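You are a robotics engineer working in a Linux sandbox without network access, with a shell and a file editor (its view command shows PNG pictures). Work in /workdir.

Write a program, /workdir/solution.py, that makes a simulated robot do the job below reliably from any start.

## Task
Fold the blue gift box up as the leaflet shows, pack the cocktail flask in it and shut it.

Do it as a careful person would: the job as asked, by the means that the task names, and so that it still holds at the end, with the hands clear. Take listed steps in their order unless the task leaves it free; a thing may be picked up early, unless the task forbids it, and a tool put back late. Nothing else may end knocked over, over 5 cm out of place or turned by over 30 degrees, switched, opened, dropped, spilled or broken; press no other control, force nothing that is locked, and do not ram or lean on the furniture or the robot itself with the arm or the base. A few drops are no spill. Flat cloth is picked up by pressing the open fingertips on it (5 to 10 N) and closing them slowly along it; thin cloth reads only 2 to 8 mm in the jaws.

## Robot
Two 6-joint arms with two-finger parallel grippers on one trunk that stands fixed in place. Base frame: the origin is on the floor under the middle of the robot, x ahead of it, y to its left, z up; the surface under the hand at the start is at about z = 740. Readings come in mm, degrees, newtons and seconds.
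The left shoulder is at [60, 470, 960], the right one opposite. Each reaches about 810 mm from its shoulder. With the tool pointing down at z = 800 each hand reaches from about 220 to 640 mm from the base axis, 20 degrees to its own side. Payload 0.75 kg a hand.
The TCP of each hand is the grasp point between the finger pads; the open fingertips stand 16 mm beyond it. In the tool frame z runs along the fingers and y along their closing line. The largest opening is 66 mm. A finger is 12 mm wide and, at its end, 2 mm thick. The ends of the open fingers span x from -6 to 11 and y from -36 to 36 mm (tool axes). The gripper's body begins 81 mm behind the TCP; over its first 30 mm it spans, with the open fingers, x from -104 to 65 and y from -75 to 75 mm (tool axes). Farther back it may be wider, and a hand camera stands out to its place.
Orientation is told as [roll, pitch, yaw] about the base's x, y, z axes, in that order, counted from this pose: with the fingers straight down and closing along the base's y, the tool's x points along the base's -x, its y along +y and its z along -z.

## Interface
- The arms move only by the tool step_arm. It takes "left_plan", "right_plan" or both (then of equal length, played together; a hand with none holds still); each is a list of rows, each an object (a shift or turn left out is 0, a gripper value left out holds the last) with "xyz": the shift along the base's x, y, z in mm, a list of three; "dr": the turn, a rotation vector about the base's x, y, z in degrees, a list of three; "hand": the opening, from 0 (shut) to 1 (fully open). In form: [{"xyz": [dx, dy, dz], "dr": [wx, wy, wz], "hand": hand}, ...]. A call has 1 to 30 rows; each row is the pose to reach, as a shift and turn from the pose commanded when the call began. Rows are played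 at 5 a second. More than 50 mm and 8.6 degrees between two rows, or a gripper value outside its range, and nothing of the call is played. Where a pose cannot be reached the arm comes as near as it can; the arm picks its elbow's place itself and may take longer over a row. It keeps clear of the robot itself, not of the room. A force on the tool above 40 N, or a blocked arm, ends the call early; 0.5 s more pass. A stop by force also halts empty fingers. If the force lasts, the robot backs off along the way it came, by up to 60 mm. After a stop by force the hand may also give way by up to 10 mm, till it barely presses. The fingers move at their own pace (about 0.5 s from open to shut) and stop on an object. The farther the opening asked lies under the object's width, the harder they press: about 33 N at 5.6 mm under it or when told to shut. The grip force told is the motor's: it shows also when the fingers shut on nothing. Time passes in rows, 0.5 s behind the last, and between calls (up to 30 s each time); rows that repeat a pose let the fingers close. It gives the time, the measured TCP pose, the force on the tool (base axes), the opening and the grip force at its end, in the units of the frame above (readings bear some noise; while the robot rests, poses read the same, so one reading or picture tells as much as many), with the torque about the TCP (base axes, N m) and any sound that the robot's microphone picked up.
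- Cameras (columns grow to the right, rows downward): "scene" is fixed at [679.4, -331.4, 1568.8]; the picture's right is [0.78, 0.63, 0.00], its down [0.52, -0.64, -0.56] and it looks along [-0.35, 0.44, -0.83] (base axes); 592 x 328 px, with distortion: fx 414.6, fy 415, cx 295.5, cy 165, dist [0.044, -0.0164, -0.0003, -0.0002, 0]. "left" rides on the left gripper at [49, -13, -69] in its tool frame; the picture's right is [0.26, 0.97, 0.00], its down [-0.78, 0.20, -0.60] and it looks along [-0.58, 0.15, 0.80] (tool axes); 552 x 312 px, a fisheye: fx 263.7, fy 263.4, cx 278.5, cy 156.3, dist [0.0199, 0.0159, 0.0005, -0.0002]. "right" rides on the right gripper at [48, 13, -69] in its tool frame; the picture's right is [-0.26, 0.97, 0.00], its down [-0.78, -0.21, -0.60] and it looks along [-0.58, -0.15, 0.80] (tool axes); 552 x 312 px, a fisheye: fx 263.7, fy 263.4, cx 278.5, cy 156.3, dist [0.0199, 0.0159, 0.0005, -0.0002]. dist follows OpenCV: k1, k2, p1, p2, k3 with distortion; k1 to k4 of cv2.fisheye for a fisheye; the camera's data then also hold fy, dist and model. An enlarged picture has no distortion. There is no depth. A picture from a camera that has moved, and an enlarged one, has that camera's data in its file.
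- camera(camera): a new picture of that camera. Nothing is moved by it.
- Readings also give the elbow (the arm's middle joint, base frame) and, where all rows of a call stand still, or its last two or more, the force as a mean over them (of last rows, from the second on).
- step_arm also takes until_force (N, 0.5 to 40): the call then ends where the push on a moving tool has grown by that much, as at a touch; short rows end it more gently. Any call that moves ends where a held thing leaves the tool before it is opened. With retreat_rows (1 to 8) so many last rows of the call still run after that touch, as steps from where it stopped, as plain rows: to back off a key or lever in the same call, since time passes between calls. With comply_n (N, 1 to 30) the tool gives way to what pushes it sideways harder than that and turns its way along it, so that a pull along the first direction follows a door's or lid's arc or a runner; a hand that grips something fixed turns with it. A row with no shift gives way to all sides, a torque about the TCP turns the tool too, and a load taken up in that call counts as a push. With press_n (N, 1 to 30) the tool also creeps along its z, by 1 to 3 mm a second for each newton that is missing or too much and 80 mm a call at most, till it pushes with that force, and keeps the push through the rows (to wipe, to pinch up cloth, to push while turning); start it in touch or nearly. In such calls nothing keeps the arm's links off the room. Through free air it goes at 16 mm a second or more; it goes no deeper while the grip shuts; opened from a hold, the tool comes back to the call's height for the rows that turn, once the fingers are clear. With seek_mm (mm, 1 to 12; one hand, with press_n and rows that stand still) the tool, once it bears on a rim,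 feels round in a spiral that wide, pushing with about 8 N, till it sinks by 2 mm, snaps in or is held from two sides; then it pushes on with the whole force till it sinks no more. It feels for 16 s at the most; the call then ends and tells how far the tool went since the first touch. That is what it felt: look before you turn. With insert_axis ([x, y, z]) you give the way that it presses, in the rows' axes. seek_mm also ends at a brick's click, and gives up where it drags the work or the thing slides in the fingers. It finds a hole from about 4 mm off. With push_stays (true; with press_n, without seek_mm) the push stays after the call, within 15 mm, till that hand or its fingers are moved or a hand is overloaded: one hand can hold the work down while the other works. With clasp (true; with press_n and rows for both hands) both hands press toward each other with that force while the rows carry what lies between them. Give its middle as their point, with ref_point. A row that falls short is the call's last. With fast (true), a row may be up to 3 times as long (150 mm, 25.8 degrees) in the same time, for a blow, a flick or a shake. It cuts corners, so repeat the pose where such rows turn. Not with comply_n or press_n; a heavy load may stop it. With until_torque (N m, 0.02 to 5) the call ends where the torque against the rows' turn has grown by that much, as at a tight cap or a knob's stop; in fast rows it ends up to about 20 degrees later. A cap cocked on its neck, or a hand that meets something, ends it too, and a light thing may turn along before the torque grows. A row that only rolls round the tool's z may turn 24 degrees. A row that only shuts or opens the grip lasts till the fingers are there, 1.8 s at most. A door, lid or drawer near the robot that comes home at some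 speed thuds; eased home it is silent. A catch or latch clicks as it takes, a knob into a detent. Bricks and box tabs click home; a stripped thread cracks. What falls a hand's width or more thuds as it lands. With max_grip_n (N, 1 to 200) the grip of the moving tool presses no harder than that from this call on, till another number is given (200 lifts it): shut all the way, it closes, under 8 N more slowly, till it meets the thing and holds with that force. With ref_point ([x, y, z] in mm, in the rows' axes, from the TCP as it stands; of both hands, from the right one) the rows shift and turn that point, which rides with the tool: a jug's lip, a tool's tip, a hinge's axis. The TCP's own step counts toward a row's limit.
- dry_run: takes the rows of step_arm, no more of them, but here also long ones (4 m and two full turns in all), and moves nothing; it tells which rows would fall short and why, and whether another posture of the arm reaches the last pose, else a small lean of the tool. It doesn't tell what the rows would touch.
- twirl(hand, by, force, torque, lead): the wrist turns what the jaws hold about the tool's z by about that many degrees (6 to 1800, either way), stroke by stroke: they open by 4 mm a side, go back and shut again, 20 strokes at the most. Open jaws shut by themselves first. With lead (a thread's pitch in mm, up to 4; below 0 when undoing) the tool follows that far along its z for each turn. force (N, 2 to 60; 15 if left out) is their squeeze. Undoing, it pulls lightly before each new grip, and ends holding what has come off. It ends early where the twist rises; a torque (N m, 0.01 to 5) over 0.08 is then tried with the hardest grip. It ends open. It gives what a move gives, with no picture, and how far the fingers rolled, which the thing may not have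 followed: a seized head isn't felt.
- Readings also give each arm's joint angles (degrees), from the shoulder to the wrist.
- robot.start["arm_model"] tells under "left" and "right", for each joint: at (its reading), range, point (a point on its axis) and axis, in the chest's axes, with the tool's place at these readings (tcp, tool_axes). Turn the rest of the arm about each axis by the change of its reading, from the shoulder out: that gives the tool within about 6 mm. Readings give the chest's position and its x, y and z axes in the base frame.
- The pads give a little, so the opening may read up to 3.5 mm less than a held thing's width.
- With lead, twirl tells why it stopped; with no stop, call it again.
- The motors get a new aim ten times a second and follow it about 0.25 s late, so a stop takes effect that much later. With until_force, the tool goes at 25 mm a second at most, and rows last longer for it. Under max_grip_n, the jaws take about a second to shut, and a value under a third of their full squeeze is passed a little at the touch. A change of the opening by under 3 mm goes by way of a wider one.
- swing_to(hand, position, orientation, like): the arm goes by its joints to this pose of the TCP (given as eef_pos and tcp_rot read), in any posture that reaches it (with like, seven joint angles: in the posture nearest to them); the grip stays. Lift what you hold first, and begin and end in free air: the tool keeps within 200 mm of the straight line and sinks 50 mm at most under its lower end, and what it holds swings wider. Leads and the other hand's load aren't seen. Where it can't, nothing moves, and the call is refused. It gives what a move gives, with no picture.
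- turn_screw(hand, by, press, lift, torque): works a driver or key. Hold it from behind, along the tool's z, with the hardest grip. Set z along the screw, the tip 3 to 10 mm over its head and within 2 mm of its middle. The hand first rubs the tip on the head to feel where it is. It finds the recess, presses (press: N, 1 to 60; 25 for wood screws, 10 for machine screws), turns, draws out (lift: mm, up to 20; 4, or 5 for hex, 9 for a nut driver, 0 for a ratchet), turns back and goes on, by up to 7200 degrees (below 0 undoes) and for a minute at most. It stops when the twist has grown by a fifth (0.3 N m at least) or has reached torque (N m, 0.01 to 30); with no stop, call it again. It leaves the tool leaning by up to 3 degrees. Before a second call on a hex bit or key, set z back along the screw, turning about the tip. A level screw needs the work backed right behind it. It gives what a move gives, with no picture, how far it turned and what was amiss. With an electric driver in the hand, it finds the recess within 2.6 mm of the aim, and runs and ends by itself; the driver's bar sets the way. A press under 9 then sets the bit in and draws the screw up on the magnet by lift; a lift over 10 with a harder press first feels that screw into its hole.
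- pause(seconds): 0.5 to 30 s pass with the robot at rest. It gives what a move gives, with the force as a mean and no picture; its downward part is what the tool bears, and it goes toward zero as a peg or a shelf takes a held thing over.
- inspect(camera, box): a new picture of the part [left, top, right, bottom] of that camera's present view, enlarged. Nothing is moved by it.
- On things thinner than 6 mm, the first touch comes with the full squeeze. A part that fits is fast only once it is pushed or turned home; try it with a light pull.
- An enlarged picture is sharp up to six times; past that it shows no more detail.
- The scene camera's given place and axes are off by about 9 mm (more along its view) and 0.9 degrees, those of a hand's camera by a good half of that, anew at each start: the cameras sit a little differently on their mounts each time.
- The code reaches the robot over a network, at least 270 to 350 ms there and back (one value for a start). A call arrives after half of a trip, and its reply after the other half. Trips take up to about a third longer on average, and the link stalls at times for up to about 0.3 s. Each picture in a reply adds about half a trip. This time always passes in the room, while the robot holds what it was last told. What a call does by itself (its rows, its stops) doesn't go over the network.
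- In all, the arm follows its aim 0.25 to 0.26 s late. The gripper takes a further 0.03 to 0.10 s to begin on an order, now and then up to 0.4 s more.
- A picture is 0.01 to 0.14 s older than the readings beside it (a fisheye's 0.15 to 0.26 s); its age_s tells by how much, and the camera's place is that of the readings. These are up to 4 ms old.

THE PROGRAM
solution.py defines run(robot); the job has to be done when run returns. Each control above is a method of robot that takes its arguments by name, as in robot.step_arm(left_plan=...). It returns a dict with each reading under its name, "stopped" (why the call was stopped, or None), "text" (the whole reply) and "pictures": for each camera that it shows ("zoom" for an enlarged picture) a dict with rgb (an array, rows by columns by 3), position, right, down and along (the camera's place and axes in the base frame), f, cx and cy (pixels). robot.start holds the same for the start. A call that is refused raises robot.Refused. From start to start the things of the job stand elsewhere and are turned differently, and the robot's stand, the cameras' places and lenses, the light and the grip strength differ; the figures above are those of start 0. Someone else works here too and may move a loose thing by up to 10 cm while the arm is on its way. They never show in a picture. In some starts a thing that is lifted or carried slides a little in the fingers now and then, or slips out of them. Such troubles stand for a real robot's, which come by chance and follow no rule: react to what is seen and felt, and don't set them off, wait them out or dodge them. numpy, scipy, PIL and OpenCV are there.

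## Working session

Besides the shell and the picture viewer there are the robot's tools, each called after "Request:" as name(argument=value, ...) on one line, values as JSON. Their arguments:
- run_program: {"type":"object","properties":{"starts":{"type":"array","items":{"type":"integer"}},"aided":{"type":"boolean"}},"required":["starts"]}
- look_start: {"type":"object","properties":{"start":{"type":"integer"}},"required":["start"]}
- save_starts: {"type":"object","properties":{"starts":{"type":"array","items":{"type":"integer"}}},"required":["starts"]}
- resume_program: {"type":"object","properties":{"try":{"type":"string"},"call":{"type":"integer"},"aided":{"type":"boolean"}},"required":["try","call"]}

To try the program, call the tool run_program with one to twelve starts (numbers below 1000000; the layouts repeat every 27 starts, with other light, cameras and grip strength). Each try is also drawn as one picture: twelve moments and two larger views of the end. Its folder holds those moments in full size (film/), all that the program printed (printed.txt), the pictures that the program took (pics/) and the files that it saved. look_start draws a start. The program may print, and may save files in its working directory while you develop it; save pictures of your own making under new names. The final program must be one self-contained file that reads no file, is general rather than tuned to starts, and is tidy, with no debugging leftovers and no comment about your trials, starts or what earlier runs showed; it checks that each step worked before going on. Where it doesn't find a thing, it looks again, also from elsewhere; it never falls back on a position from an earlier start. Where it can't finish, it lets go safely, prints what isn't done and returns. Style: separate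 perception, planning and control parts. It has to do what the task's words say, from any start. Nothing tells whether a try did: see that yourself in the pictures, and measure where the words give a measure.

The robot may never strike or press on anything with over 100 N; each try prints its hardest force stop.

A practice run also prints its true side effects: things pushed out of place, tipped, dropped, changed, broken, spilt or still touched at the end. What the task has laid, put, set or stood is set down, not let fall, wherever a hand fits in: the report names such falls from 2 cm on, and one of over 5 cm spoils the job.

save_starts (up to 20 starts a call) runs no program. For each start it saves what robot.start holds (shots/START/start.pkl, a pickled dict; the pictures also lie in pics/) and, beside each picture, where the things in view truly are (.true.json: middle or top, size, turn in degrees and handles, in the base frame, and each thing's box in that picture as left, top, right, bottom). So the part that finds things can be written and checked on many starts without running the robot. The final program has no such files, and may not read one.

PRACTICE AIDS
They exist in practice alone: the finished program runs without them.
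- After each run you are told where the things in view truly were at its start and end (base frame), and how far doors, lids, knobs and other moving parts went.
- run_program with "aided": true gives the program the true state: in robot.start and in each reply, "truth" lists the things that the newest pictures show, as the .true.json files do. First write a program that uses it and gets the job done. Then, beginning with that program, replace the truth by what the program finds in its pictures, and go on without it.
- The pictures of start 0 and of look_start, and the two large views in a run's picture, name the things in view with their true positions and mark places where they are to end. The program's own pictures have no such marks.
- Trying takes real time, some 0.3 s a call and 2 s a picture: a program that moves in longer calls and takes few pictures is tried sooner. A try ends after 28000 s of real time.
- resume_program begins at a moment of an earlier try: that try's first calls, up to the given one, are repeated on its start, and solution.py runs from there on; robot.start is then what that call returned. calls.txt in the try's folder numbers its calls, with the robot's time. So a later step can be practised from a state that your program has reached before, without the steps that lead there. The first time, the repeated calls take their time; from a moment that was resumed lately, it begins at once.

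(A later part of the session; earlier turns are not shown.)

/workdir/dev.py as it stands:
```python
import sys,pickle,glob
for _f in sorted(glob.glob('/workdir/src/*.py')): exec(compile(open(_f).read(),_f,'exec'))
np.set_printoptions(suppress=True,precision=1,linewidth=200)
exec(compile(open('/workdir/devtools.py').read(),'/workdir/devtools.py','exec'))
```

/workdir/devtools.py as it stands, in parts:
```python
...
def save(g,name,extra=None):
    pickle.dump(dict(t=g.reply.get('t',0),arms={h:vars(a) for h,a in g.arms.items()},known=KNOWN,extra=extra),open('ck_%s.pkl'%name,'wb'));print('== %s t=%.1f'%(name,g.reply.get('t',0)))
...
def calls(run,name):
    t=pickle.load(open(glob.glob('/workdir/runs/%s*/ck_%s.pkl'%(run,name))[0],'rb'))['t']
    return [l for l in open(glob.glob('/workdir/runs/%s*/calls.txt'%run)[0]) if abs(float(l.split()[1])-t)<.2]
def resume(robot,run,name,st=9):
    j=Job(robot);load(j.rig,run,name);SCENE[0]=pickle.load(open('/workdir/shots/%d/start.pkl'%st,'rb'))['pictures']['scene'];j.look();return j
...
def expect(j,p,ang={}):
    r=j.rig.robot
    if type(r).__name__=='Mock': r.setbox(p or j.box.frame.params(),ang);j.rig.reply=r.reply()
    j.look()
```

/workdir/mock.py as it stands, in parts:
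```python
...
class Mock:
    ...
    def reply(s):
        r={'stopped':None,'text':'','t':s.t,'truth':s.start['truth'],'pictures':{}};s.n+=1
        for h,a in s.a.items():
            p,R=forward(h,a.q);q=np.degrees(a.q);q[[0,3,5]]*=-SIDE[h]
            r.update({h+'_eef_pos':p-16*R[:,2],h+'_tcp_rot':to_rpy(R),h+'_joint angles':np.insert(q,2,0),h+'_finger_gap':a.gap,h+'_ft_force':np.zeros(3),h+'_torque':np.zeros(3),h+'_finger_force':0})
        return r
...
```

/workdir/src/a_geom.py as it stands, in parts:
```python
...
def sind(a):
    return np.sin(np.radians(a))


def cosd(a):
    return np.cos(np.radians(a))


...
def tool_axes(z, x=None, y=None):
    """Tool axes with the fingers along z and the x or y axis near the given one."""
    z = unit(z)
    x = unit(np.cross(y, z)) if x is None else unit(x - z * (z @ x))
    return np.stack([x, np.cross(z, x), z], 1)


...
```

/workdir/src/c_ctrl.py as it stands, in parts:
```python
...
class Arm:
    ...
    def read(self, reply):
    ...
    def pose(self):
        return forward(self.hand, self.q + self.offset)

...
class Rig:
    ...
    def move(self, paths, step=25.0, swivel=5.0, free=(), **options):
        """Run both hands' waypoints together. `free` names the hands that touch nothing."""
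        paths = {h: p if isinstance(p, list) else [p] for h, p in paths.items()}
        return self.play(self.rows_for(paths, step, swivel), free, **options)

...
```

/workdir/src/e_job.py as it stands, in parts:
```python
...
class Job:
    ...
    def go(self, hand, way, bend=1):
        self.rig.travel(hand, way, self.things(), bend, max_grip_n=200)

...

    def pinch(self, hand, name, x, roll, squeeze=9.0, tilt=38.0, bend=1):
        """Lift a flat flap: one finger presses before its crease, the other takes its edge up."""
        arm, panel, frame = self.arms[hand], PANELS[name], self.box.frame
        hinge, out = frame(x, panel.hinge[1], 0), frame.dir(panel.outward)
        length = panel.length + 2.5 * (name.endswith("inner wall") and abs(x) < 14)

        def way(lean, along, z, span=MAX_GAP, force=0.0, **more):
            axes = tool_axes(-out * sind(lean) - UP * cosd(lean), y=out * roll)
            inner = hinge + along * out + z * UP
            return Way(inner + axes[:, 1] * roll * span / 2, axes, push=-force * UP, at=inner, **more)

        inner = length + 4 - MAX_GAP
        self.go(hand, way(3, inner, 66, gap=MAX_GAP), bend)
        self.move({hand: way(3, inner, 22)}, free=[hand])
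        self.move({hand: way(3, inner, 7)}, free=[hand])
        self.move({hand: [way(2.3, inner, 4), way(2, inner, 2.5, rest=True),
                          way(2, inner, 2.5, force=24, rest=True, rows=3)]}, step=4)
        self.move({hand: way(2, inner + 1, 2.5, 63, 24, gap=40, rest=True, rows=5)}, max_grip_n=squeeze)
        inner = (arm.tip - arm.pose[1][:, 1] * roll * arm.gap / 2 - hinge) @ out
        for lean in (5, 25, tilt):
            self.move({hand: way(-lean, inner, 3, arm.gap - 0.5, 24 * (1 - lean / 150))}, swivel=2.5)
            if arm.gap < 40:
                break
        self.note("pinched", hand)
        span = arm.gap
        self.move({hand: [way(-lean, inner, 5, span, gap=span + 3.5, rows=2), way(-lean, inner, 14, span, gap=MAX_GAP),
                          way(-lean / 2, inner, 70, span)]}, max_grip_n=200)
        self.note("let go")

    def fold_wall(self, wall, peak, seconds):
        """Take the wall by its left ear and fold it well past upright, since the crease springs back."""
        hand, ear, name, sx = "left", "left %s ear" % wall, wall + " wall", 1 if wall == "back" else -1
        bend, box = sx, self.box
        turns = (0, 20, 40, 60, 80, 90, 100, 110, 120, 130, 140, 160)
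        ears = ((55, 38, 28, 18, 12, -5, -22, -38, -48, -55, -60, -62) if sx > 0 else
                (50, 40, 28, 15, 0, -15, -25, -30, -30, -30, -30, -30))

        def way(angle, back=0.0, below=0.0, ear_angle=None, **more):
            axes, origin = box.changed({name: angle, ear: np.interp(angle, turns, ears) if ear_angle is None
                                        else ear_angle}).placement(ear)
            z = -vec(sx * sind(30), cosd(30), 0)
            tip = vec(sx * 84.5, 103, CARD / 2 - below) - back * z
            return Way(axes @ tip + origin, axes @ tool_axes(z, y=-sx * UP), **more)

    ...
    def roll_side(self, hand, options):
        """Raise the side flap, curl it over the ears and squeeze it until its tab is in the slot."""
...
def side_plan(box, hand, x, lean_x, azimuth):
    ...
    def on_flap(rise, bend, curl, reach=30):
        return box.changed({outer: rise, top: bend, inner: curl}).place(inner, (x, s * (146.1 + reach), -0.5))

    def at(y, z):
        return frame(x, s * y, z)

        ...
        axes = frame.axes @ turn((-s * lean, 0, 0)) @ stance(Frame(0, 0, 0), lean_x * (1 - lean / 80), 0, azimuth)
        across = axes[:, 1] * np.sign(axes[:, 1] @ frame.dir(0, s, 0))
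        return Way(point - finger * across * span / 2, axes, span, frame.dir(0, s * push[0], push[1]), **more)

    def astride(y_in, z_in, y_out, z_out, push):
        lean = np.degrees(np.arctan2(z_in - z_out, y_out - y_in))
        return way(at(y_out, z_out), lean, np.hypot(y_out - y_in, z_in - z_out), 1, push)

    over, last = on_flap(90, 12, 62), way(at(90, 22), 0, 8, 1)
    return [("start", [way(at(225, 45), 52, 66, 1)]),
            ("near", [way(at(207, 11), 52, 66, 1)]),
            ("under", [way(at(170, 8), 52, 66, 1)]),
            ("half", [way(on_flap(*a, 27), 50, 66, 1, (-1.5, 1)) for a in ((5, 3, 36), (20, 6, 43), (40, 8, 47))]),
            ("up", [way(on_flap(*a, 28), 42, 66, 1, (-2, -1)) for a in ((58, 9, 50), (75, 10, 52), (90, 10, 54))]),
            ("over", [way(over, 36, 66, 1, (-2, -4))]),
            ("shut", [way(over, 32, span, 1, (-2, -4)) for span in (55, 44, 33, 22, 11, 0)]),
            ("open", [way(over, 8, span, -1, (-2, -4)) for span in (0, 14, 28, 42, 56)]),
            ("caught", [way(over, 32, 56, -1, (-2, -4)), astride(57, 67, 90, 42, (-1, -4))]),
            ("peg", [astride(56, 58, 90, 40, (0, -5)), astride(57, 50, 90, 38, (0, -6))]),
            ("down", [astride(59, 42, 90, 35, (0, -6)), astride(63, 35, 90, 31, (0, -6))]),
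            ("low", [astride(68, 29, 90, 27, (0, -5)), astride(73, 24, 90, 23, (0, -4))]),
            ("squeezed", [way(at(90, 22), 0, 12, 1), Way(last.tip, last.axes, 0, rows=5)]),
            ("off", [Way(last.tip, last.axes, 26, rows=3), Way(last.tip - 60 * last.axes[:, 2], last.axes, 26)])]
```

Request:
resume_program(try="runs/041_start9", call=72, aided=true)

```text
start 9: the program ran to its end; ended at 330 s after 30 calls; force stops 0; side effects: w box is still touched; picture: runs/043_start9/film.png
truly, at the start (base frame, mm): blue gift box middle [314.0, 98.0, 741.0], turned -86.0 degrees; cocktail flask middle [482.0, -138.0, 752.0], turned -127.0 degrees; blue gift box inside top [318.0, 98.0, 743.0], turned -86.0 degrees; blue gift box right inner wall middle [324.0, -73.0, 741.0], turned to 0.0 degrees (shut 90.0, open 0.0); blue gift box right wall top middle [322.0, -45.0, 741.0], turned to -0.0 degrees (shut 90.0, open 0.0); blue gift box right outer wall middle [321.0, -16.0, 741.0], turned to -0.0 degrees (shut 90.0, open 0.0); blue gift box left outer wall middle [307.0, 212.0, 741.0], turned to -0.0 degrees (shut 90.0, open 0.0); blue gift box right back ear middle [396.0, -5.0, 741.0], turned to 0.0 degrees (shut 90.0, open 0.0); blue gift box back wall middle [391.0, 102.0, 741.0], turned to -0.0 degrees (shut 90.0, open 0.0); blue gift box left back ear middle [382.0, 209.0, 741.0], turned to 0.0 degrees (shut 90.0, open 0.0); blue gift box left wall top middle [305.0, 240.0, 741.0], turned to -0.0 degrees (shut 90.0, open 0.0); blue gift box front wall middle [237.0, 93.0, 741.0], turned to 0.0 degrees (shut 90.0, open 0.0); blue gift box left front ear middle [231.0, 200.0, 741.0], turned to -0.0 degrees (shut 90.0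, open 0.0); blue gift box right front ear middle [245.0, -14.0, 741.0], turned to -0.0 degrees (shut 90.0, open 0.0); blue gift box left inner wall middle [303.0, 268.0, 741.0], turned to 0.0 degrees (shut 90.0, open 0.0); blue gift box lid middle [466.0, 107.0, 741.0], turned to -0.0 degrees (shut 90.0, open 0.0)
truly, at the end (base frame, mm): blue gift box middle [420.0, 79.0, 741.0], turned -93.0 degrees; cocktail flask middle [482.0, -138.0, 752.0], turned -127.0 degrees; blue gift box inside top [424.0, 79.0, 743.0], turned -93.0 degrees; blue gift box left front ear middle [388.0, 168.0, 770.0], turned to 84.9 degrees (shut 90.0, open 0.0); blue gift box front wall middle [362.0, 82.0, 766.0], turned to 75.1 degrees (shut 90.0, open 0.0); blue gift box back wall middle [479.0, 76.0, 766.0], turned to 71.9 degrees (shut 90.0, open 0.0); blue gift box right outer wall middle [413.0, -35.0, 742.0], turned to 0.1 degrees (shut 90.0, open 0.0); blue gift box left inner wall middle [427.0, 212.0, 785.0], turned to 88.5 degrees (shut 90.0, open 0.0); blue gift box right front ear middle [356.0, -25.0, 765.0], turned to -1.2 degrees (shut 90.0, open 0.0); blue gift box right back ear middle [473.0, -31.0, 764.0], turned to -1.1 degrees (shut 90.0, open 0.0); blue gift box left outer wall middle [426.0, 191.0, 751.0], turned to 20.8 degrees (shut 90.0, open 0.0); blue gift box left wall top middle [427.0, 218.0, 761.0], turned to 1.5 degrees (shut 90.0, open 0.0); blue gift box left back ear middle [463.0, 166.0, 771.0], turned to 78.8 degrees (shut 90.0, open 0.0); blue gift box right wall top middle [412.0, -63.0, 742.0], turned to 0.0 degrees (shut 90.0, open 0.0); blue gift box left lid wing middle [508.0, 170.0, 838.0], turned to 0.2 degrees (shut 90.0, open 0.0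); blue gift box lid middle [503.0, 74.0, 837.0], turned to -0.3 degrees (shut 90.0, open 0.0)
truly, parts that move: blue gift box right inner wall turns from 90 (shut) to 0 (open) degrees: 0 at the start, 0 to 0 on the way, 0 at the end; blue gift box right wall top turns from 90 (shut) to 0 (open) degrees: -0 at the start, -0 to 0.1 on the way, 0 at the end; blue gift box right outer wall turns from 90 (shut) to 0 (open) degrees: -0 at the start, -0 to 0.1 on the way, 0.1 at the end; blue gift box left outer wall turns from 90 (shut) to 0 (open) degrees: -0 at the start, -0 to 90.5 on the way, 20.8 at the end; blue gift box right back ear turns from 90 (shut) to 0 (open) degrees: 0 at the start, -1.2 to 0 on the way, -1.1 at the end; blue gift box back wall turns from 90 (shut) to 0 (open) degrees: -0 at the start, -0 to 78.3 on the way, 71.9 at the end; blue gift box left back ear turns from 90 (shut) to 0 (open) degrees: 0 at the start, -20 to 136.5 on the way, 78.8 at the end; blue gift box left wall top turns from 90 (shut) to 0 (open) degrees: -0 at the start, -0 to 12.8 on the way, 1.5 at the end
stance (-10, -30, 90) [10.]  bw=76 fw=84 lbe=-20 lfe=-6 liw=27 box 421 81 742 h-3 t0 
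ear [10.]  box 420 80 741 h-3 t0 
near [-80.9 120.9  15.8] e[ 0.7 -0.4 -1.2] 0.2 F[-4.  2.  4.] g0.0 
half [-22.1  99.9  17.6] e[ 0.6 -1.8  0.6] 0.6 F[-7.  3.  3.] g0.0 fw=87 lfe=70 
in [-32.   59.2  16. ] e[-3.9 -2.5 -1. ] 0.4 F[ 8. -3. -6.] g0.0 fw=78 lfe=146 
held [-31.8  58.6  17.1] e[-4.  -3.2  0.1] 0.6 F[-1.  0. -1.] g0.0 
off [-15.3 141.8  52.2] e[ 1.4 -0.6  1. ] 0.5 F[ 7. -2. -6.] g0.0 lfe=85 
ear [10.  4. -4.]  
near [ 94.3 120.5  17.2] e[-0.8 -0.6  0.2] 0.3 F[-7.  3.  4.] g0.0 
half [21.6 99.5 14.9] e[-3.6 -1.9 -2.1] 0.7 F[ 8. -2. -7.] g0.0 bw=78 lbe=73 
in [31.7 61.7 16.6] e[ 1.3  0.2 -0.4] 0.2 F[-7.  4.  4.] g0.0 bw=74 lbe=136 box 420 79 741 h-3 t0 
held [32.5 61.4 17. ] e[ 2.  -0.1  0. ] 0.3 F[ 2. -1. -2.] g0.0 
off [ 20.1 142.7  49.7] e[ 0.3  0.1 -1. ] 0.1 F[ 7. -2. -6.] g0.0 lbe=79 
== lefts t=302.3
side [8. 5.]  
near [-16.1 187.4  36.4] e[-1.1  0.7 -0.6] 0.4 F[-4.  1.  4.] g66.1 
under [-13.7 149.2  35.6] e[ 1.2 -0.5  1.6] 0.2 F[-5.  1.  4.] g66.1 
half [-13.3 109.3  95.2] e[ 1.7 -1.2  3.5] 0.5 F[-0.  2. -7.] g66.1 liw=43 low=41 lwt=7 
up [-13.5  37.4  98.6] e[ 1.5 -1.2  3.2] 0.5 F[-5.  4.  4.] g65.8 lbe=89 lfe=89 liw=50 low=90 lwt=9 
over [-14.2  31.1  88.6] e[ 0.9 -1.1 -0.1] 0.2 F[-4.  4.  6.] g65.8 lbe=90 lfe=90 liw=61 lwt=13 
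shut [-17.   57.   68.3] e[-2.1 -1.9 -1.1] 0.3 F[ 1. -1.  6.] g0.0 lbe=87 lfe=87 liw=75 low=82 lwt=12 
open [-15.6  84.1  64.8] e[-0.7 -2.6 -0.6] 0.4 F[ 6. -5. -2.] g56.0 lbe=79 lfe=85 liw=92 low=35 lwt=8 
caught [-15.8  76.6  52.2] e[-0.8  2.8 -2.3] 0.6 F[-1.  2.  4.] g41.7 lbe=92 lfe=93 liw=137 low=36 
peg [-17.   75.6  39.9] e[-2.3  1.8 -4.1] 0.8 F[-6.  4.  2.] g35.6 fw=77 lbe=89 lfe=90 liw=144 low=33 lwt=7 
down [-16.5  78.7  29.2] e[-1.7  2.  -3.8] 0.9 F[-5.  5.  4.] g27.4 lbe=90 lfe=91 liw=152 low=32 
low [-16.3  81.2  22.4] e[-1.6 -0.6 -1.1] 0.3 F[-6.  4.  5.] g17.1 lbe=86 lfe=90 liw=155 low=33 lwt=12 
squeezed [-15.7  83.6  22.7] e[-0.9 -2.8  0.7] 0.3 F[ 4. -6. -6.] g2.0 bw=72 fw=75 lbe=88 liw=152 low=30 lwt=6 
off [-30.5  85.8  80.3] e[ 0.8 -0.7  0.6] 0.3 F[ 6. -6. -5.] g25.8 lbe=79 lfe=85 liw=88 low=21 
== side t=330.1
```

```bash
cd /workdir
python3 - <<'E'
s=open('src/e_job.py').read()
a=s.index('            ("over", [way(over, 36');b=s.index('            ("peg", [astride')
s=s[:a]+'''            ("wait", [way(on_flap(90, 10, 54, 28), 42, 66, 1, (-2, -1), rest=True, rows=10)]),
            ("loose", [way(on_flap(*a, 28), 48, 66, 1) for a in ((70, 8, 45), (50, 5, 36), (35, 3, 28))]),
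            ("behind", [way(at(170, 105), 44, 48, -1), way(at(168, 62), 40, 48, -1)]),
            ("up again", [way(on_flap(*a), 38, 48, -1, (-2, -1)) for a in ((40, 4, 35), (55, 7, 42), (70, 9, 48), (82, 10, 52), (90, 10, 54))]),
            ("caught", [way(over, 36, 46, -1, (-2, -4)), astride(57, 67, 90, 42, (-1, -4))]),
'''+s[b:]
open('src/e_job.py','w').write(s)
E
cat > solution.py <<'E'
exec(open('/workdir/dev.py').read())
def run(robot):
    j=resume(robot,'043','lefts');g=j.rig;expect(j,(420,79,-3),{'back wall':76,'front wall':78,'left back ear':79,'left front ear':85,'left inner wall':27})
    j.roll_side(L,[(-15,-16,180),(-10,-18,180)]);save(g,'side')
E
python3 mock.py 9 | cut -c1-100 | head -3;python3 -c "
exec(open('dev.py').read());print(calls('043','lefts'))"
```

```text
side [8. 7.]  bw=76 fw=78 lbe=79 lfe=85 liw=27 box 420 79 741 h-3 t0 
near [-15.1 186.7  36.9] e[-0.1  0.  -0.1] 0.0 F[0. 0. 0.] g66.0 
under [-15.  149.7  34. ] e[-0.  0. -0.] 0.0 F[0. 0. 0.] g66.0 
['88 302.3 s step_arm\n']
```

Request:
resume_program(try="runs/043_start9", call=88, aided=true)

```text
start 9: the program ran to its end; ended at 336 s after 15 calls; force stops 0; side effects: none; picture: runs/044_start9/film.png
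truly, at the start (base frame, mm): blue gift box middle [314.0, 98.0, 741.0], turned -86.0 degrees; cocktail flask middle [482.0, -138.0, 752.0], turned -127.0 degrees; blue gift box inside top [318.0, 98.0, 743.0], turned -86.0 degrees; blue gift box right inner wall middle [324.0, -73.0, 741.0], turned to 0.0 degrees (shut 90.0, open 0.0); blue gift box right wall top middle [322.0, -45.0, 741.0], turned to -0.0 degrees (shut 90.0, open 0.0); blue gift box right outer wall middle [321.0, -16.0, 741.0], turned to -0.0 degrees (shut 90.0, open 0.0); blue gift box left outer wall middle [307.0, 212.0, 741.0], turned to -0.0 degrees (shut 90.0, open 0.0); blue gift box right back ear middle [396.0, -5.0, 741.0], turned to 0.0 degrees (shut 90.0, open 0.0); blue gift box back wall middle [391.0, 102.0, 741.0], turned to -0.0 degrees (shut 90.0, open 0.0); blue gift box left back ear middle [382.0, 209.0, 741.0], turned to 0.0 degrees (shut 90.0, open 0.0); blue gift box left wall top middle [305.0, 240.0, 741.0], turned to -0.0 degrees (shut 90.0, open 0.0); blue gift box front wall middle [237.0, 93.0, 741.0], turned to 0.0 degrees (shut 90.0, open 0.0); blue gift box left front ear middle [231.0, 200.0, 741.0], turned to -0.0 degrees (shut 90.0, open 0.0); blue gift box right front ear middle [245.0, -14.0, 741.0], turned to -0.0 degrees (shut 90.0, open 0.0); blue gift box left inner wall middle [303.0, 268.0, 741.0], turned to 0.0 degrees (shut 90.0, open 0.0); blue gift box lid middle [466.0, 107.0, 741.0], turned to -0.0 degrees (shut 90.0, open 0.0)
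truly, at the end (base frame, mm): blue gift box middle [422.0, 73.0, 741.0], turned -92.0 degrees; cocktail flask middle [482.0, -138.0, 752.0], turned -127.0 degrees; blue gift box inside top [426.0, 73.0, 743.0], turned -92.0 degrees; blue gift box left inner wall middle [426.0, 178.0, 804.0], turned to 71.0 degrees (shut 90.0, open 0.0); blue gift box front wall middle [365.0, 76.0, 766.0], turned to 78.0 degrees (shut 90.0, open 0.0); blue gift box back wall middle [480.0, 71.0, 766.0], turned to 75.8 degrees (shut 90.0, open 0.0); blue gift box left wall top middle [427.0, 195.0, 785.0], turned to 15.2 degrees (shut 90.0, open 0.0); blue gift box left front ear middle [391.0, 162.0, 770.0], turned to 84.9 degrees (shut 90.0, open 0.0); blue gift box right outer wall middle [418.0, -40.0, 742.0], turned to 0.5 degrees (shut 90.0, open 0.0); blue gift box right front ear middle [361.0, -32.0, 765.0], turned to -1.2 degrees (shut 90.0, open 0.0); blue gift box left outer wall middle [426.0, 178.0, 762.0], turned to 51.4 degrees (shut 90.0, open 0.0); blue gift box right back ear middle [476.0, -36.0, 765.0], turned to -1.1 degrees (shut 90.0, open 0.0); blue gift box left back ear middle [462.0, 161.0, 770.0], turned to 78.9 degrees (shut 90.0, open 0.0); blue gift box right wall top middle [417.0, -69.0, 742.0], turned to 0.0 degrees (shut 90.0, open 0.0); blue gift box left lid wing middle [502.0, 166.0, 840.0], turned to 0.2 degrees (shut 90.0, open 0.0); blue gift box lid middle [499.0, 71.0, 839.0], turned to -0.3 degrees (shut 90.0, open 0.0)
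truly, parts that move: blue gift box right inner wall turns from 90 (shut) to 0 (open) degrees: 0 at the start, 0 to 0 on the way, 0 at the end; blue gift box right wall top turns from 90 (shut) to 0 (open) degrees: -0 at the start, -0 to 0.1 on the way, 0 at the end; blue gift box right outer wall turns from 90 (shut) to 0 (open) degrees: -0 at the start, -0 to 1.3 on the way, 0.5 at the end; blue gift box left outer wall turns from 90 (shut) to 0 (open) degrees: -0 at the start, -0 to 91.8 on the way, 51.4 at the end; blue gift box right back ear turns from 90 (shut) to 0 (open) degrees: 0 at the start, -1.2 to 0 on the way, -1.1 at the end; blue gift box back wall turns from 90 (shut) to 0 (open) degrees: -0 at the start, -0 to 78.3 on the way, 75.8 at the end; blue gift box left back ear turns from 90 (shut) to 0 (open) degrees: 0 at the start, -20 to 136.5 on the way, 78.9 at the end; blue gift box left wall top turns from 90 (shut) to 0 (open) degrees: -0 at the start, -0 to 35.6 on the way, 15.2 at the end
side [8. 5.]  bw=74 fw=78 lbe=79 lfe=85 liw=27 box 420 79 741 h-3 t0 
near [-15.5 186.9  36.3] e[-0.6  0.2 -0.7] 0.2 F[-5.  0.  4.] g66.1 
under [-14.9 149.4  35.3] e[ 0.1 -0.3  1.3] 0.2 F[-4.  1.  4.] g66.1 
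half [-14.4 109.9  94.4] e[ 0.5 -0.6  2.8] 0.7 F[ 1.  1. -7.] g66.1 liw=43 low=40 lwt=7 
up [-15.   37.1  98.3] e[-0.  -1.5  2.9] 0.6 F[-5.  5.  5.] g65.8 lbe=90 lfe=90 liw=49 low=90 lwt=9 
wait [-14.8  36.9  98.3] e[ 0.1 -1.8  2.9] 0.5 F[1. 1. 1.] g65.8 
loose [-14.6 128.4  84.2] e[ 0.3  1.5 -0. ] 0.2 F[-0. -0.  3.] g66.1 lbe=79 lfe=85 liw=28 low=48 
behind [-17.9 186.6  47.1] e[-3.1  0.   0.5] 0.2 F[-0.  1.  3.] g47.9 
up again [-15.5  80.8  59.9] e[-0.8  0.5  0.6] 0.2 F[-6.  5.  4.] g47.9 lbe=96 lfe=97 liw=47 low=92 lwt=9 
caught [-15.4  75.   52.5] e[-0.6  1.2 -2. ] 0.2 F[-5.  4.  6.] g41.7 lbe=95 lfe=96 liw=64 lwt=14 
peg [-19.2  75.1  40.5] e[-4.2  1.3 -3.5] 0.9 F[-5.  3.  4.] g35.3 lbe=88 lfe=88 liw=108 low=84 lwt=12 
down [-18.5  75.   30.3] e[0. 0. 0.] 0.0 F[ 5. -5.  1.] g28.0 bw=75 lbe=90 lfe=90 liw=129 low=90 lwt=11 stopped in row 3 (left hand): the held thing left the tool; the commanded pose is now the measured one
low [-18.8  78.3  31.8] e[ 1.5 -1.2  8.3] 1.2 F[-1.  0.  2.] g19.9 liw=126 lwt=28 box 423 81 742 h-5 t1 
squeezed [-19.1  79.7  33.2] e[ 2.1 -3.9 11.2] 1.8 F[ 5. -5. -7.] g16.8 bw=76 liw=124 lwt=36 box 423 82 743 h-5 t1 
off [-27.9  90.6  93.1] e[ 4.6 -1.8 13.4] 1.9 F[ 6. -6. -5.] g25.5 lbe=79 lfe=85 liw=71 low=51 lwt=15 box 422 73 741 h-2 t0 
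== side t=335.6
```

```bash
cd /workdir
python3 - <<'E'
s=open('src/e_job.py').read()
a=s.index('    def pinch(');b=s.index('    def fold_wall')
s=s[:a]+'''    def pinch(self, hand, name, x, roll, squeeze=9.0, tilt=38.0, bend=1, force=24.0, spare=4.0):
        """Lift a flat flap: one finger presses before its crease, the other takes its edge up."""
        arm, panel, frame = self.arms[hand], PANELS[name], self.box.frame
        hinge, out = frame(x, panel.hinge[1], 0), frame.dir(panel.outward)
        length = 54.5 if name.endswith("wall top") else panel.length

        def way(lean, along, z, span=MAX_GAP, force=0.0, **more):
            axes = tool_axes(-out * sind(lean) - UP * cosd(lean), y=out * roll)
            inner = hinge + along * out + z * UP
            return Way(inner + axes[:, 1] * roll * span / 2, axes, push=-force * UP, at=inner, **more)

        def pressed():
            return (arm.tip - arm.pose[1][:, 1] * roll * arm.gap / 2 - hinge) @ out

        inner = length + spare - MAX_GAP
        self.go(hand, way(3, inner, 66, gap=MAX_GAP), bend)
        self.move({hand: way(3, inner, 22)}, free=[hand])
        self.move({hand: way(3, inner, 7)}, free=[hand])
        self.move({hand: [way(2.3, inner, 4), way(2, inner, 2.5, rest=True),
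                          way(2, inner, 2.5, force=force, rest=True, rows=3)]}, step=4)
        self.note("down %.1f" % pressed(), hand)
        self.move({hand: way(2, inner + 1, 2.5, 63, force, gap=40, rest=True, rows=5)}, max_grip_n=squeeze)
        self.note("shut %.1f %.0f" % (pressed(), self.rig.reply[hand + "_finger_force"]), hand)
        inner = pressed()
        for lean in (3, 10, 18, 28, 40, tilt):
            self.move({hand: way(-lean, inner, 3, arm.gap - 0.5, force * (1 - lean / 150))}, swivel=2.5)
            self.note("tilt %d %.1f" % (lean, pressed()), hand)
            if arm.gap < 41 or lean >= tilt:
                break
        span = arm.gap
        self.move({hand: [way(-lean, inner, 5, span, gap=span + 3.5, rows=2), way(-lean, inner, 14, span, gap=MAX_GAP),
                          way(-lean / 2, inner, 70, span)]}, max_grip_n=200)
        self.note("let go")

'''+s[b:]
open('src/e_job.py','w').write(s)
E
cat > solution.py <<'E'
exec(open('/workdir/dev.py').read())
def run(robot):
    j=resume(robot,'038','front');g=j.rig;expect(j,(420,87,-4),{'back wall':76,'front wall':84,'left back ear':-20,'left front ear':-6})
    j.pinch(L,'left wall top',-20,-1,tilt=50,squeeze=7.5,force=27);expect(j,None,{'left wall top':25});save(g,'pinch')
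E
python3 mock.py 9 | cut -c1-100 | tail -3
```

```text
let go  
== pinch t=19.6
MOCK done: 12 calls 20 s
```

Request:
resume_program(try="runs/038_start9", call=61, aided=true)

```text
start 9: the program ran to its end; ended at 252 s after 14 calls; force stops 0; side effects: none; picture: runs/045_start9/film.png
truly, at the start (base frame, mm): blue gift box middle [314.0, 98.0, 741.0], turned -86.0 degrees; cocktail flask middle [482.0, -138.0, 752.0], turned -127.0 degrees; blue gift box inside top [318.0, 98.0, 743.0], turned -86.0 degrees; blue gift box right inner wall middle [324.0, -73.0, 741.0], turned to 0.0 degrees (shut 90.0, open 0.0); blue gift box right wall top middle [322.0, -45.0, 741.0], turned to -0.0 degrees (shut 90.0, open 0.0); blue gift box right outer wall middle [321.0, -16.0, 741.0], turned to -0.0 degrees (shut 90.0, open 0.0); blue gift box left outer wall middle [307.0, 212.0, 741.0], turned to -0.0 degrees (shut 90.0, open 0.0); blue gift box right back ear middle [396.0, -5.0, 741.0], turned to 0.0 degrees (shut 90.0, open 0.0); blue gift box back wall middle [391.0, 102.0, 741.0], turned to -0.0 degrees (shut 90.0, open 0.0); blue gift box left back ear middle [382.0, 209.0, 741.0], turned to 0.0 degrees (shut 90.0, open 0.0); blue gift box left wall top middle [305.0, 240.0, 741.0], turned to -0.0 degrees (shut 90.0, open 0.0); blue gift box front wall middle [237.0, 93.0, 741.0], turned to 0.0 degrees (shut 90.0, open 0.0); blue gift box left front ear middle [231.0, 200.0, 741.0], turned to -0.0 degrees (shut 90.0, open 0.0); blue gift box right front ear middle [245.0, -14.0, 741.0], turned to -0.0 degrees (shut 90.0, open 0.0); blue gift box left inner wall middle [303.0, 268.0, 741.0], turned to 0.0 degrees (shut 90.0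, open 0.0); blue gift box lid middle [466.0, 107.0, 741.0], turned to -0.0 degrees (shut 90.0, open 0.0)
truly, at the end (base frame, mm): blue gift box middle [421.0, 81.0, 741.0], turned -93.0 degrees; cocktail flask middle [482.0, -138.0, 752.0], turned -127.0 degrees; blue gift box inside top [425.0, 80.0, 743.0], turned -93.0 degrees; blue gift box left inner wall middle [430.0, 249.0, 753.0], turned to 25.6 degrees (shut 90.0, open 0.0); blue gift box left front ear middle [370.0, 191.0, 765.0], turned to -5.9 degrees (shut 90.0, open 0.0); blue gift box left wall top middle [429.0, 223.0, 742.0], turned to 1.0 degrees (shut 90.0, open 0.0); blue gift box left outer wall middle [427.0, 194.0, 741.0], turned to -0.0 degrees (shut 90.0, open 0.0); blue gift box left lid wing middle [502.0, 172.0, 840.0], turned to 0.2 degrees (shut 90.0, open 0.0); blue gift box left back ear middle [491.0, 183.0, 763.0], turned to -19.9 degrees (shut 90.0, open 0.0); blue gift box front wall middle [367.0, 84.0, 767.0], turned to 83.6 degrees (shut 90.0, open 0.0); blue gift box lid middle [497.0, 76.0, 839.0], turned to -0.3 degrees (shut 90.0, open 0.0); blue gift box back wall middle [478.0, 77.0, 766.0], turned to 76.1 degrees (shut 90.0, open 0.0); blue gift box tuck flap middle [514.0, 75.0, 909.0], turned to -0.0 degrees (shut 90.0, open 0.0); blue gift box right inner wall middle [411.0, -90.0, 742.0], turned to 0.0 degrees (shut 90.0, open 0.0); blue gift box right lid wing middle [492.0, -19.0, 840.0], turned to 0.1 degrees (shut 90.0, open 0.0); blue gift box right front ear middle [360.0, -23.0, 765.0], turned to -1.2 degrees (shut 90.0, open 0.0)
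truly, parts that move: blue gift box right inner wall turns from 90 (shut) to 0 (open) degrees: 0 at the start, 0 to 0 on the way, 0 at the end; blue gift box right wall top turns from 90 (shut) to 0 (open) degrees: -0 at the start, -0 to 0.1 on the way, 0.1 at the end; blue gift box right outer wall turns from 90 (shut) to 0 (open) degrees: -0 at the start, -0 to -0 on the way, -0 at the end; blue gift box left outer wall turns from 90 (shut) to 0 (open) degrees: -0 at the start, -0.3 to 0.9 on the way, -0 at the end; blue gift box right back ear turns from 90 (shut) to 0 (open) degrees: 0 at the start, -1.2 to 0 on the way, -1.2 at the end; blue gift box back wall turns from 90 (shut) to 0 (open) degrees: -0 at the start, -0 to 76.1 on the way, 76.1 at the end; blue gift box left back ear turns from 90 (shut) to 0 (open) degrees: 0 at the start, -19.9 to 0 on the way, -19.9 at the end; blue gift box left wall top turns from 90 (shut) to 0 (open) degrees: -0 at the start, -0 to 14.2 on the way, 1 at the end
down -7.4 [-19.7 165.    1.7] e[0.2 0.2 0.3] 0.2 F[ 4. -1. 26.] g66.1 bw=76 fw=84 lbe=-20 lfe=-6 box 420 87 742 h-4 t0 
shut -7.1 7 [-19.6 162.5   1.7] e[ 0.3 -1.7  0.3] 0.2 F[-1. -0. 26.] g60.8 box 419 87 742 h-4 t0 
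tilt 3 -7.2 [-19.4 162.4   4.3] e[ 0.5  0.2 -0.3] 0.1 F[-7.  5. 31.] g60.8 liw=3 lwt=4 
tilt 10 -6.9 [-19.2 162.1   8. ] e[ 0.7  0.2 -0.2] 0.5 F[-6.  6. 30.] g60.2 liw=7 lwt=8 
tilt 18 -6.7 [-18.9 161.1  12. ] e[ 0.9  0.5 -0.2] 0.8 F[-4.  7. 28.] g59.6 liw=12 lwt=12 box 420 87 742 h-4 t0 
tilt 28 -6.6 [-18.8 159.   16.8] e[ 0.9  0.7 -0.1] 1.6 F[-5.  8. 30.] g58.8 liw=22 lwt=14 
tilt 40 -7.1 [-18.4 154.5  21.7] e[ 1.4 -0.1 -0.1] 2.2 F[-3.  8. 30.] g56.3 liw=44 lwt=7 
tilt 50 0.3 [-18.1 156.9  23. ] e[ 1.5  5.6 -1.3] 2.4 F[-3. 10. 26.] g49.0 liw=55 lwt=0 box 420 86 742 h-4 t0 
let go  liw=26 box 421 81 741 h-3 t0 
== pinch t=251.3
```

```bash
cd /workdir
python3 - <<'E'
s=open('src/e_job.py').read()
a=s.index('            ("behind", [');b=s.index('            ("off", [Way(last.tip')
s=s[:a]+'''            ("behind", [way(at(170, 105), 44, 66, 1), way(at(175, 75), 40, 22, -1), way(at(155, 45), 38, 22, -1)]),
            ("up again", [way(on_flap(*a, 13), 38, 22, -1, (-2, 0))
                          for a in ((42, 4, 30), (55, 7, 34), (70, 9, 38), (82, 10, 42), (90, 12, 44))]),
            ("bend", [way(on_flap(90, b, 46, 13), 35, 22, -1, (-3, -5)) for b in (24, 38)]),
            ("bend", [way(on_flap(90, b, 48, 13), lean, 22, -1, (-2, -7)) for b, lean in ((52, 28), (66, 20))]),
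            ("bend", [astride(70, 47, 90, 43, (0, -8)), astride(71, 43, 90, 41, (0, -8))]),
            ("down", [astride(75, 37, 90, 36, (0, -6)), astride(78, 30, 90, 30, (0, -6)), astride(78, 24, 90, 24, (0, -6))]),
            ("squeezed", [Way(last.tip, last.axes, 0, rows=5)]),
'''+s[b:]
s=s.replace("over, last = on_flap(90, 12, 62), way(at(90, 22), 0, 8, 1)","last = way(at(90, 24), 0, 9, 1)")
open('src/e_job.py','w').write(s)
E
cat > solution.py <<'E'
exec(open('/workdir/dev.py').read())
def run(robot):
    j=resume(robot,'043','lefts');g=j.rig;expect(j,(420,79,-3),{'back wall':76,'front wall':78,'left back ear':79,'left front ear':85,'left inner wall':27})
    j.roll_side(L,[(-15,-16,180),(-10,-18,180)]);save(g,'side')
E
python3 mock.py 9 | cut -c1-100 | head -1; cat runs/044_start9/texts.txt | tail -5 | cut -c1-400
```

```text
side [8. 7.]  bw=76 fw=78 lbe=79 lfe=85 liw=27 box 420 79 741 h-3 t0 
['t: 326.0', "left joints allow a turn about the tool's z of: [140.0, -200.0]"]
['t: 327.6', "left joints allow a turn about the tool's z of: [190.0, -150.0]"]
['t: 330.9', "left joints allow a turn about the tool's z of: [230.0, -120.0]"]
['t: 333.0', "left joints allow a turn about the tool's z of: [230.0, -110.0]"]
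['t: 335.6', "left joints allow a turn about the tool's z of: [230.0, -110.0]"]
```

Request:
resume_program(try="runs/043_start9", call=88, aided=true)

```text
start 9: the program ran to its end; ended at 337 s after 15 calls; force stops 0; side effects: w box is still touched; picture: runs/046_start9/film.png
truly, at the start (base frame, mm): blue gift box middle [314.0, 98.0, 741.0], turned -86.0 degrees; cocktail flask middle [482.0, -138.0, 752.0], turned -127.0 degrees; blue gift box inside top [318.0, 98.0, 743.0], turned -86.0 degrees; blue gift box right inner wall middle [324.0, -73.0, 741.0], turned to 0.0 degrees (shut 90.0, open 0.0); blue gift box right wall top middle [322.0, -45.0, 741.0], turned to -0.0 degrees (shut 90.0, open 0.0); blue gift box right outer wall middle [321.0, -16.0, 741.0], turned to -0.0 degrees (shut 90.0, open 0.0); blue gift box left outer wall middle [307.0, 212.0, 741.0], turned to -0.0 degrees (shut 90.0, open 0.0); blue gift box right back ear middle [396.0, -5.0, 741.0], turned to 0.0 degrees (shut 90.0, open 0.0); blue gift box back wall middle [391.0, 102.0, 741.0], turned to -0.0 degrees (shut 90.0, open 0.0); blue gift box left back ear middle [382.0, 209.0, 741.0], turned to 0.0 degrees (shut 90.0, open 0.0); blue gift box left wall top middle [305.0, 240.0, 741.0], turned to -0.0 degrees (shut 90.0, open 0.0); blue gift box front wall middle [237.0, 93.0, 741.0], turned to 0.0 degrees (shut 90.0, open 0.0); blue gift box left front ear middle [231.0, 200.0, 741.0], turned to -0.0 degrees (shut 90.0, open 0.0); blue gift box right front ear middle [245.0, -14.0, 741.0], turned to -0.0 degrees (shut 90.0, open 0.0); blue gift box left inner wall middle [303.0, 268.0, 741.0], turned to 0.0 degrees (shut 90.0, open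 0.0); blue gift box lid middle [466.0, 107.0, 741.0], turned to -0.0 degrees (shut 90.0, open 0.0)
truly, at the end (base frame, mm): blue gift box middle [420.0, 79.0, 741.0], turned -93.0 degrees; cocktail flask middle [482.0, -138.0, 752.0], turned -127.0 degrees; blue gift box inside top [424.0, 79.0, 743.0], turned -93.0 degrees; blue gift box left inner wall middle [426.0, 180.0, 804.0], turned to 63.8 degrees (shut 90.0, open 0.0); blue gift box left front ear middle [390.0, 168.0, 770.0], turned to 84.9 degrees (shut 90.0, open 0.0); blue gift box front wall middle [363.0, 82.0, 766.0], turned to 78.0 degrees (shut 90.0, open 0.0); blue gift box back wall middle [478.0, 76.0, 766.0], turned to 75.8 degrees (shut 90.0, open 0.0); blue gift box left wall top middle [427.0, 199.0, 785.0], turned to 25.6 degrees (shut 90.0, open 0.0); blue gift box right outer wall middle [413.0, -35.0, 742.0], turned to 0.1 degrees (shut 90.0, open 0.0); blue gift box right front ear middle [357.0, -25.0, 765.0], turned to -1.2 degrees (shut 90.0, open 0.0); blue gift box left outer wall middle [426.0, 183.0, 762.0], turned to 52.1 degrees (shut 90.0, open 0.0); blue gift box right back ear middle [471.0, -31.0, 765.0], turned to -1.1 degrees (shut 90.0, open 0.0); blue gift box left back ear middle [461.0, 166.0, 770.0], turned to 78.9 degrees (shut 90.0, open 0.0); blue gift box right wall top middle [411.0, -64.0, 742.0], turned to 0.0 degrees (shut 90.0, open 0.0); blue gift box left lid wing middle [502.0, 170.0, 840.0], turned to 0.2 degrees (shut 90.0, open 0.0); blue gift box lid middle [496.0, 74.0, 839.0], turned to -0.3 degrees (shut 90.0, open 0.0)
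truly, parts that move: blue gift box right inner wall turns from 90 (shut) to 0 (open) degrees: 0 at the start, 0 to 0 on the way, 0 at the end; blue gift box right wall top turns from 90 (shut) to 0 (open) degrees: -0 at the start, -0 to -0 on the way, 0 at the end; blue gift box right outer wall turns from 90 (shut) to 0 (open) degrees: -0 at the start, -0 to 0.1 on the way, 0.1 at the end; blue gift box left outer wall turns from 90 (shut) to 0 (open) degrees: -0 at the start, -0 to 93.7 on the way, 52.1 at the end; blue gift box right back ear turns from 90 (shut) to 0 (open) degrees: 0 at the start, -1.1 to 0 on the way, -1.1 at the end; blue gift box back wall turns from 90 (shut) to 0 (open) degrees: -0 at the start, -0 to 75.8 on the way, 75.8 at the end; blue gift box left back ear turns from 90 (shut) to 0 (open) degrees: 0 at the start, 0 to 102.8 on the way, 78.9 at the end; blue gift box left wall top turns from 90 (shut) to 0 (open) degrees: -0 at the start, -0 to 56 on the way, 25.6 at the end
side [8. 5.]  bw=74 fw=78 lbe=79 lfe=85 liw=27 box 420 79 741 h-3 t0 
near [-16.3 186.5  36.6] e[-1.4 -0.2 -0.4] 0.2 F[-5.  0.  4.] g66.1 
under [-14.4 148.9  35.2] e[ 0.5 -0.7  1.2] 0.3 F[-4.  1.  4.] g66.1 
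half [-14.2 109.7  94. ] e[ 0.8 -0.8  2.3] 0.7 F[ 1.  1. -7.] g66.1 liw=42 low=41 lwt=7 
up [-14.7  36.6  97.6] e[ 0.3 -2.1  2.3] 0.4 F[-6.  5.  5.] g66.1 lbe=90 lfe=90 liw=49 low=90 lwt=10 
wait [-14.9  36.2  97.5] e[ 0.1 -2.3  2.2] 0.6 F[ 4. -1.  1.] g65.8 lfe=91 liw=50 low=91 
loose [-14.5 127.9  84.7] e[0.5 1.  0.5] 0.3 F[-0. -0.  3.] g66.1 lbe=79 lfe=85 liw=28 low=49 
behind [-15.6 162.8  38.4] e[-0.7 -1.1  0.1] 0.5 F[-6.  2.  3.] g22.1 
up again [-13.8  85.7  62.3] e[ 1.2 -0.4  1. ] 0.4 F[-6.  5.  5.] g21.8 lbe=93 lfe=94 liw=37 low=91 lwt=6 
bend [-13.7  78.3  55.4] e[ 1.  -2.5  0.4] 0.3 F[-4.  5.  8.] g22.4 lbe=103 lfe=107 liw=59 low=94 lwt=19 
bend [-16.7  78.9  45.8] e[-1.9 -1.4 -2.3] 0.2 F[-3.  3.  6.] g22.7 lbe=91 lfe=89 liw=67 low=89 lwt=56 
bend [-18.6  79.4  37.4] e[-3.8 -1.6 -4.6] 0.7 F[-2.  2.  5.] g19.9 lbe=89 liw=102 lwt=47 
down [-16.8  80.4  34.4] e[-1.9 -4.1 10.4] 0.8 F[-8.  6. 28.] g16.2 bw=75 liw=113 low=90 lwt=46 
squeezed [-16.9  80.6  33.5] e[-1.7 -5.4  9.5] 0.9 F[-2. -2.  6.] g15.1 bw=76 liw=115 
off [-33.   85.   81.3] e[-1.2 -0.9 -0.4] 0.7 F[ 6. -5. -5.] g25.8 lbe=79 lfe=85 liw=64 low=52 lwt=26 
== side t=336.4
```

```bash
cd /workdir && python3 - <<'E'
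s=open('src/e_job.py').read()
a=s.index('            ("behind", [');b=s.index('            ("off", [Way(last.tip')
s=s[:a]+'''            ("behind", [way(at(170, 105), 44, 66, 1), way(at(175, 75), 40, 18, -1), way(at(155, 42), 38, 18, -1)]),
            ("up again", [way(on_flap(*a, 8), 36, 18, -1, (-2, 0))
                          for a in ((42, 4, 28), (55, 5, 31), (70, 6, 34), (82, 7, 36), (91, 8, 38))]),
            ("bend", [way(on_flap(92, b, 46, 8), 32, 18, -1, (-4, -6)) for b in (18, 30)]),
            ("bend", [way(on_flap(91, 48, 50, 8), 24, 18, -1, (-3, -9))]),
            ("bend", [way(on_flap(90, 66, 54, 8), 16, 18, -1, (-2, -11))]),
            ("bend", [way(at(90, 46), 8, 14.5, 1, (-1, -12), rows=2)]),
            ("down", [way(at(90, 40), 3, 14.5, 1, (0, -12), rows=2)]),
            ("down", [way(at(90, 36), 0, 11, 1, (0, -12), rows=2)]),
            ("down", [way(at(90, 24), 0, 11, 1, (0, -12), rows=3)]),
            ("squeezed", [Way(last.tip, last.axes, 0, rows=5)]),
'''+s[b:]
open('src/e_job.py','w').write(s)
E
python3 mock.py 9 | cut -c1-100 | head -1
```

```text
side [8. 7.]  bw=76 fw=78 lbe=79 lfe=85 liw=27 box 420 79 741 h-3 t0 
```

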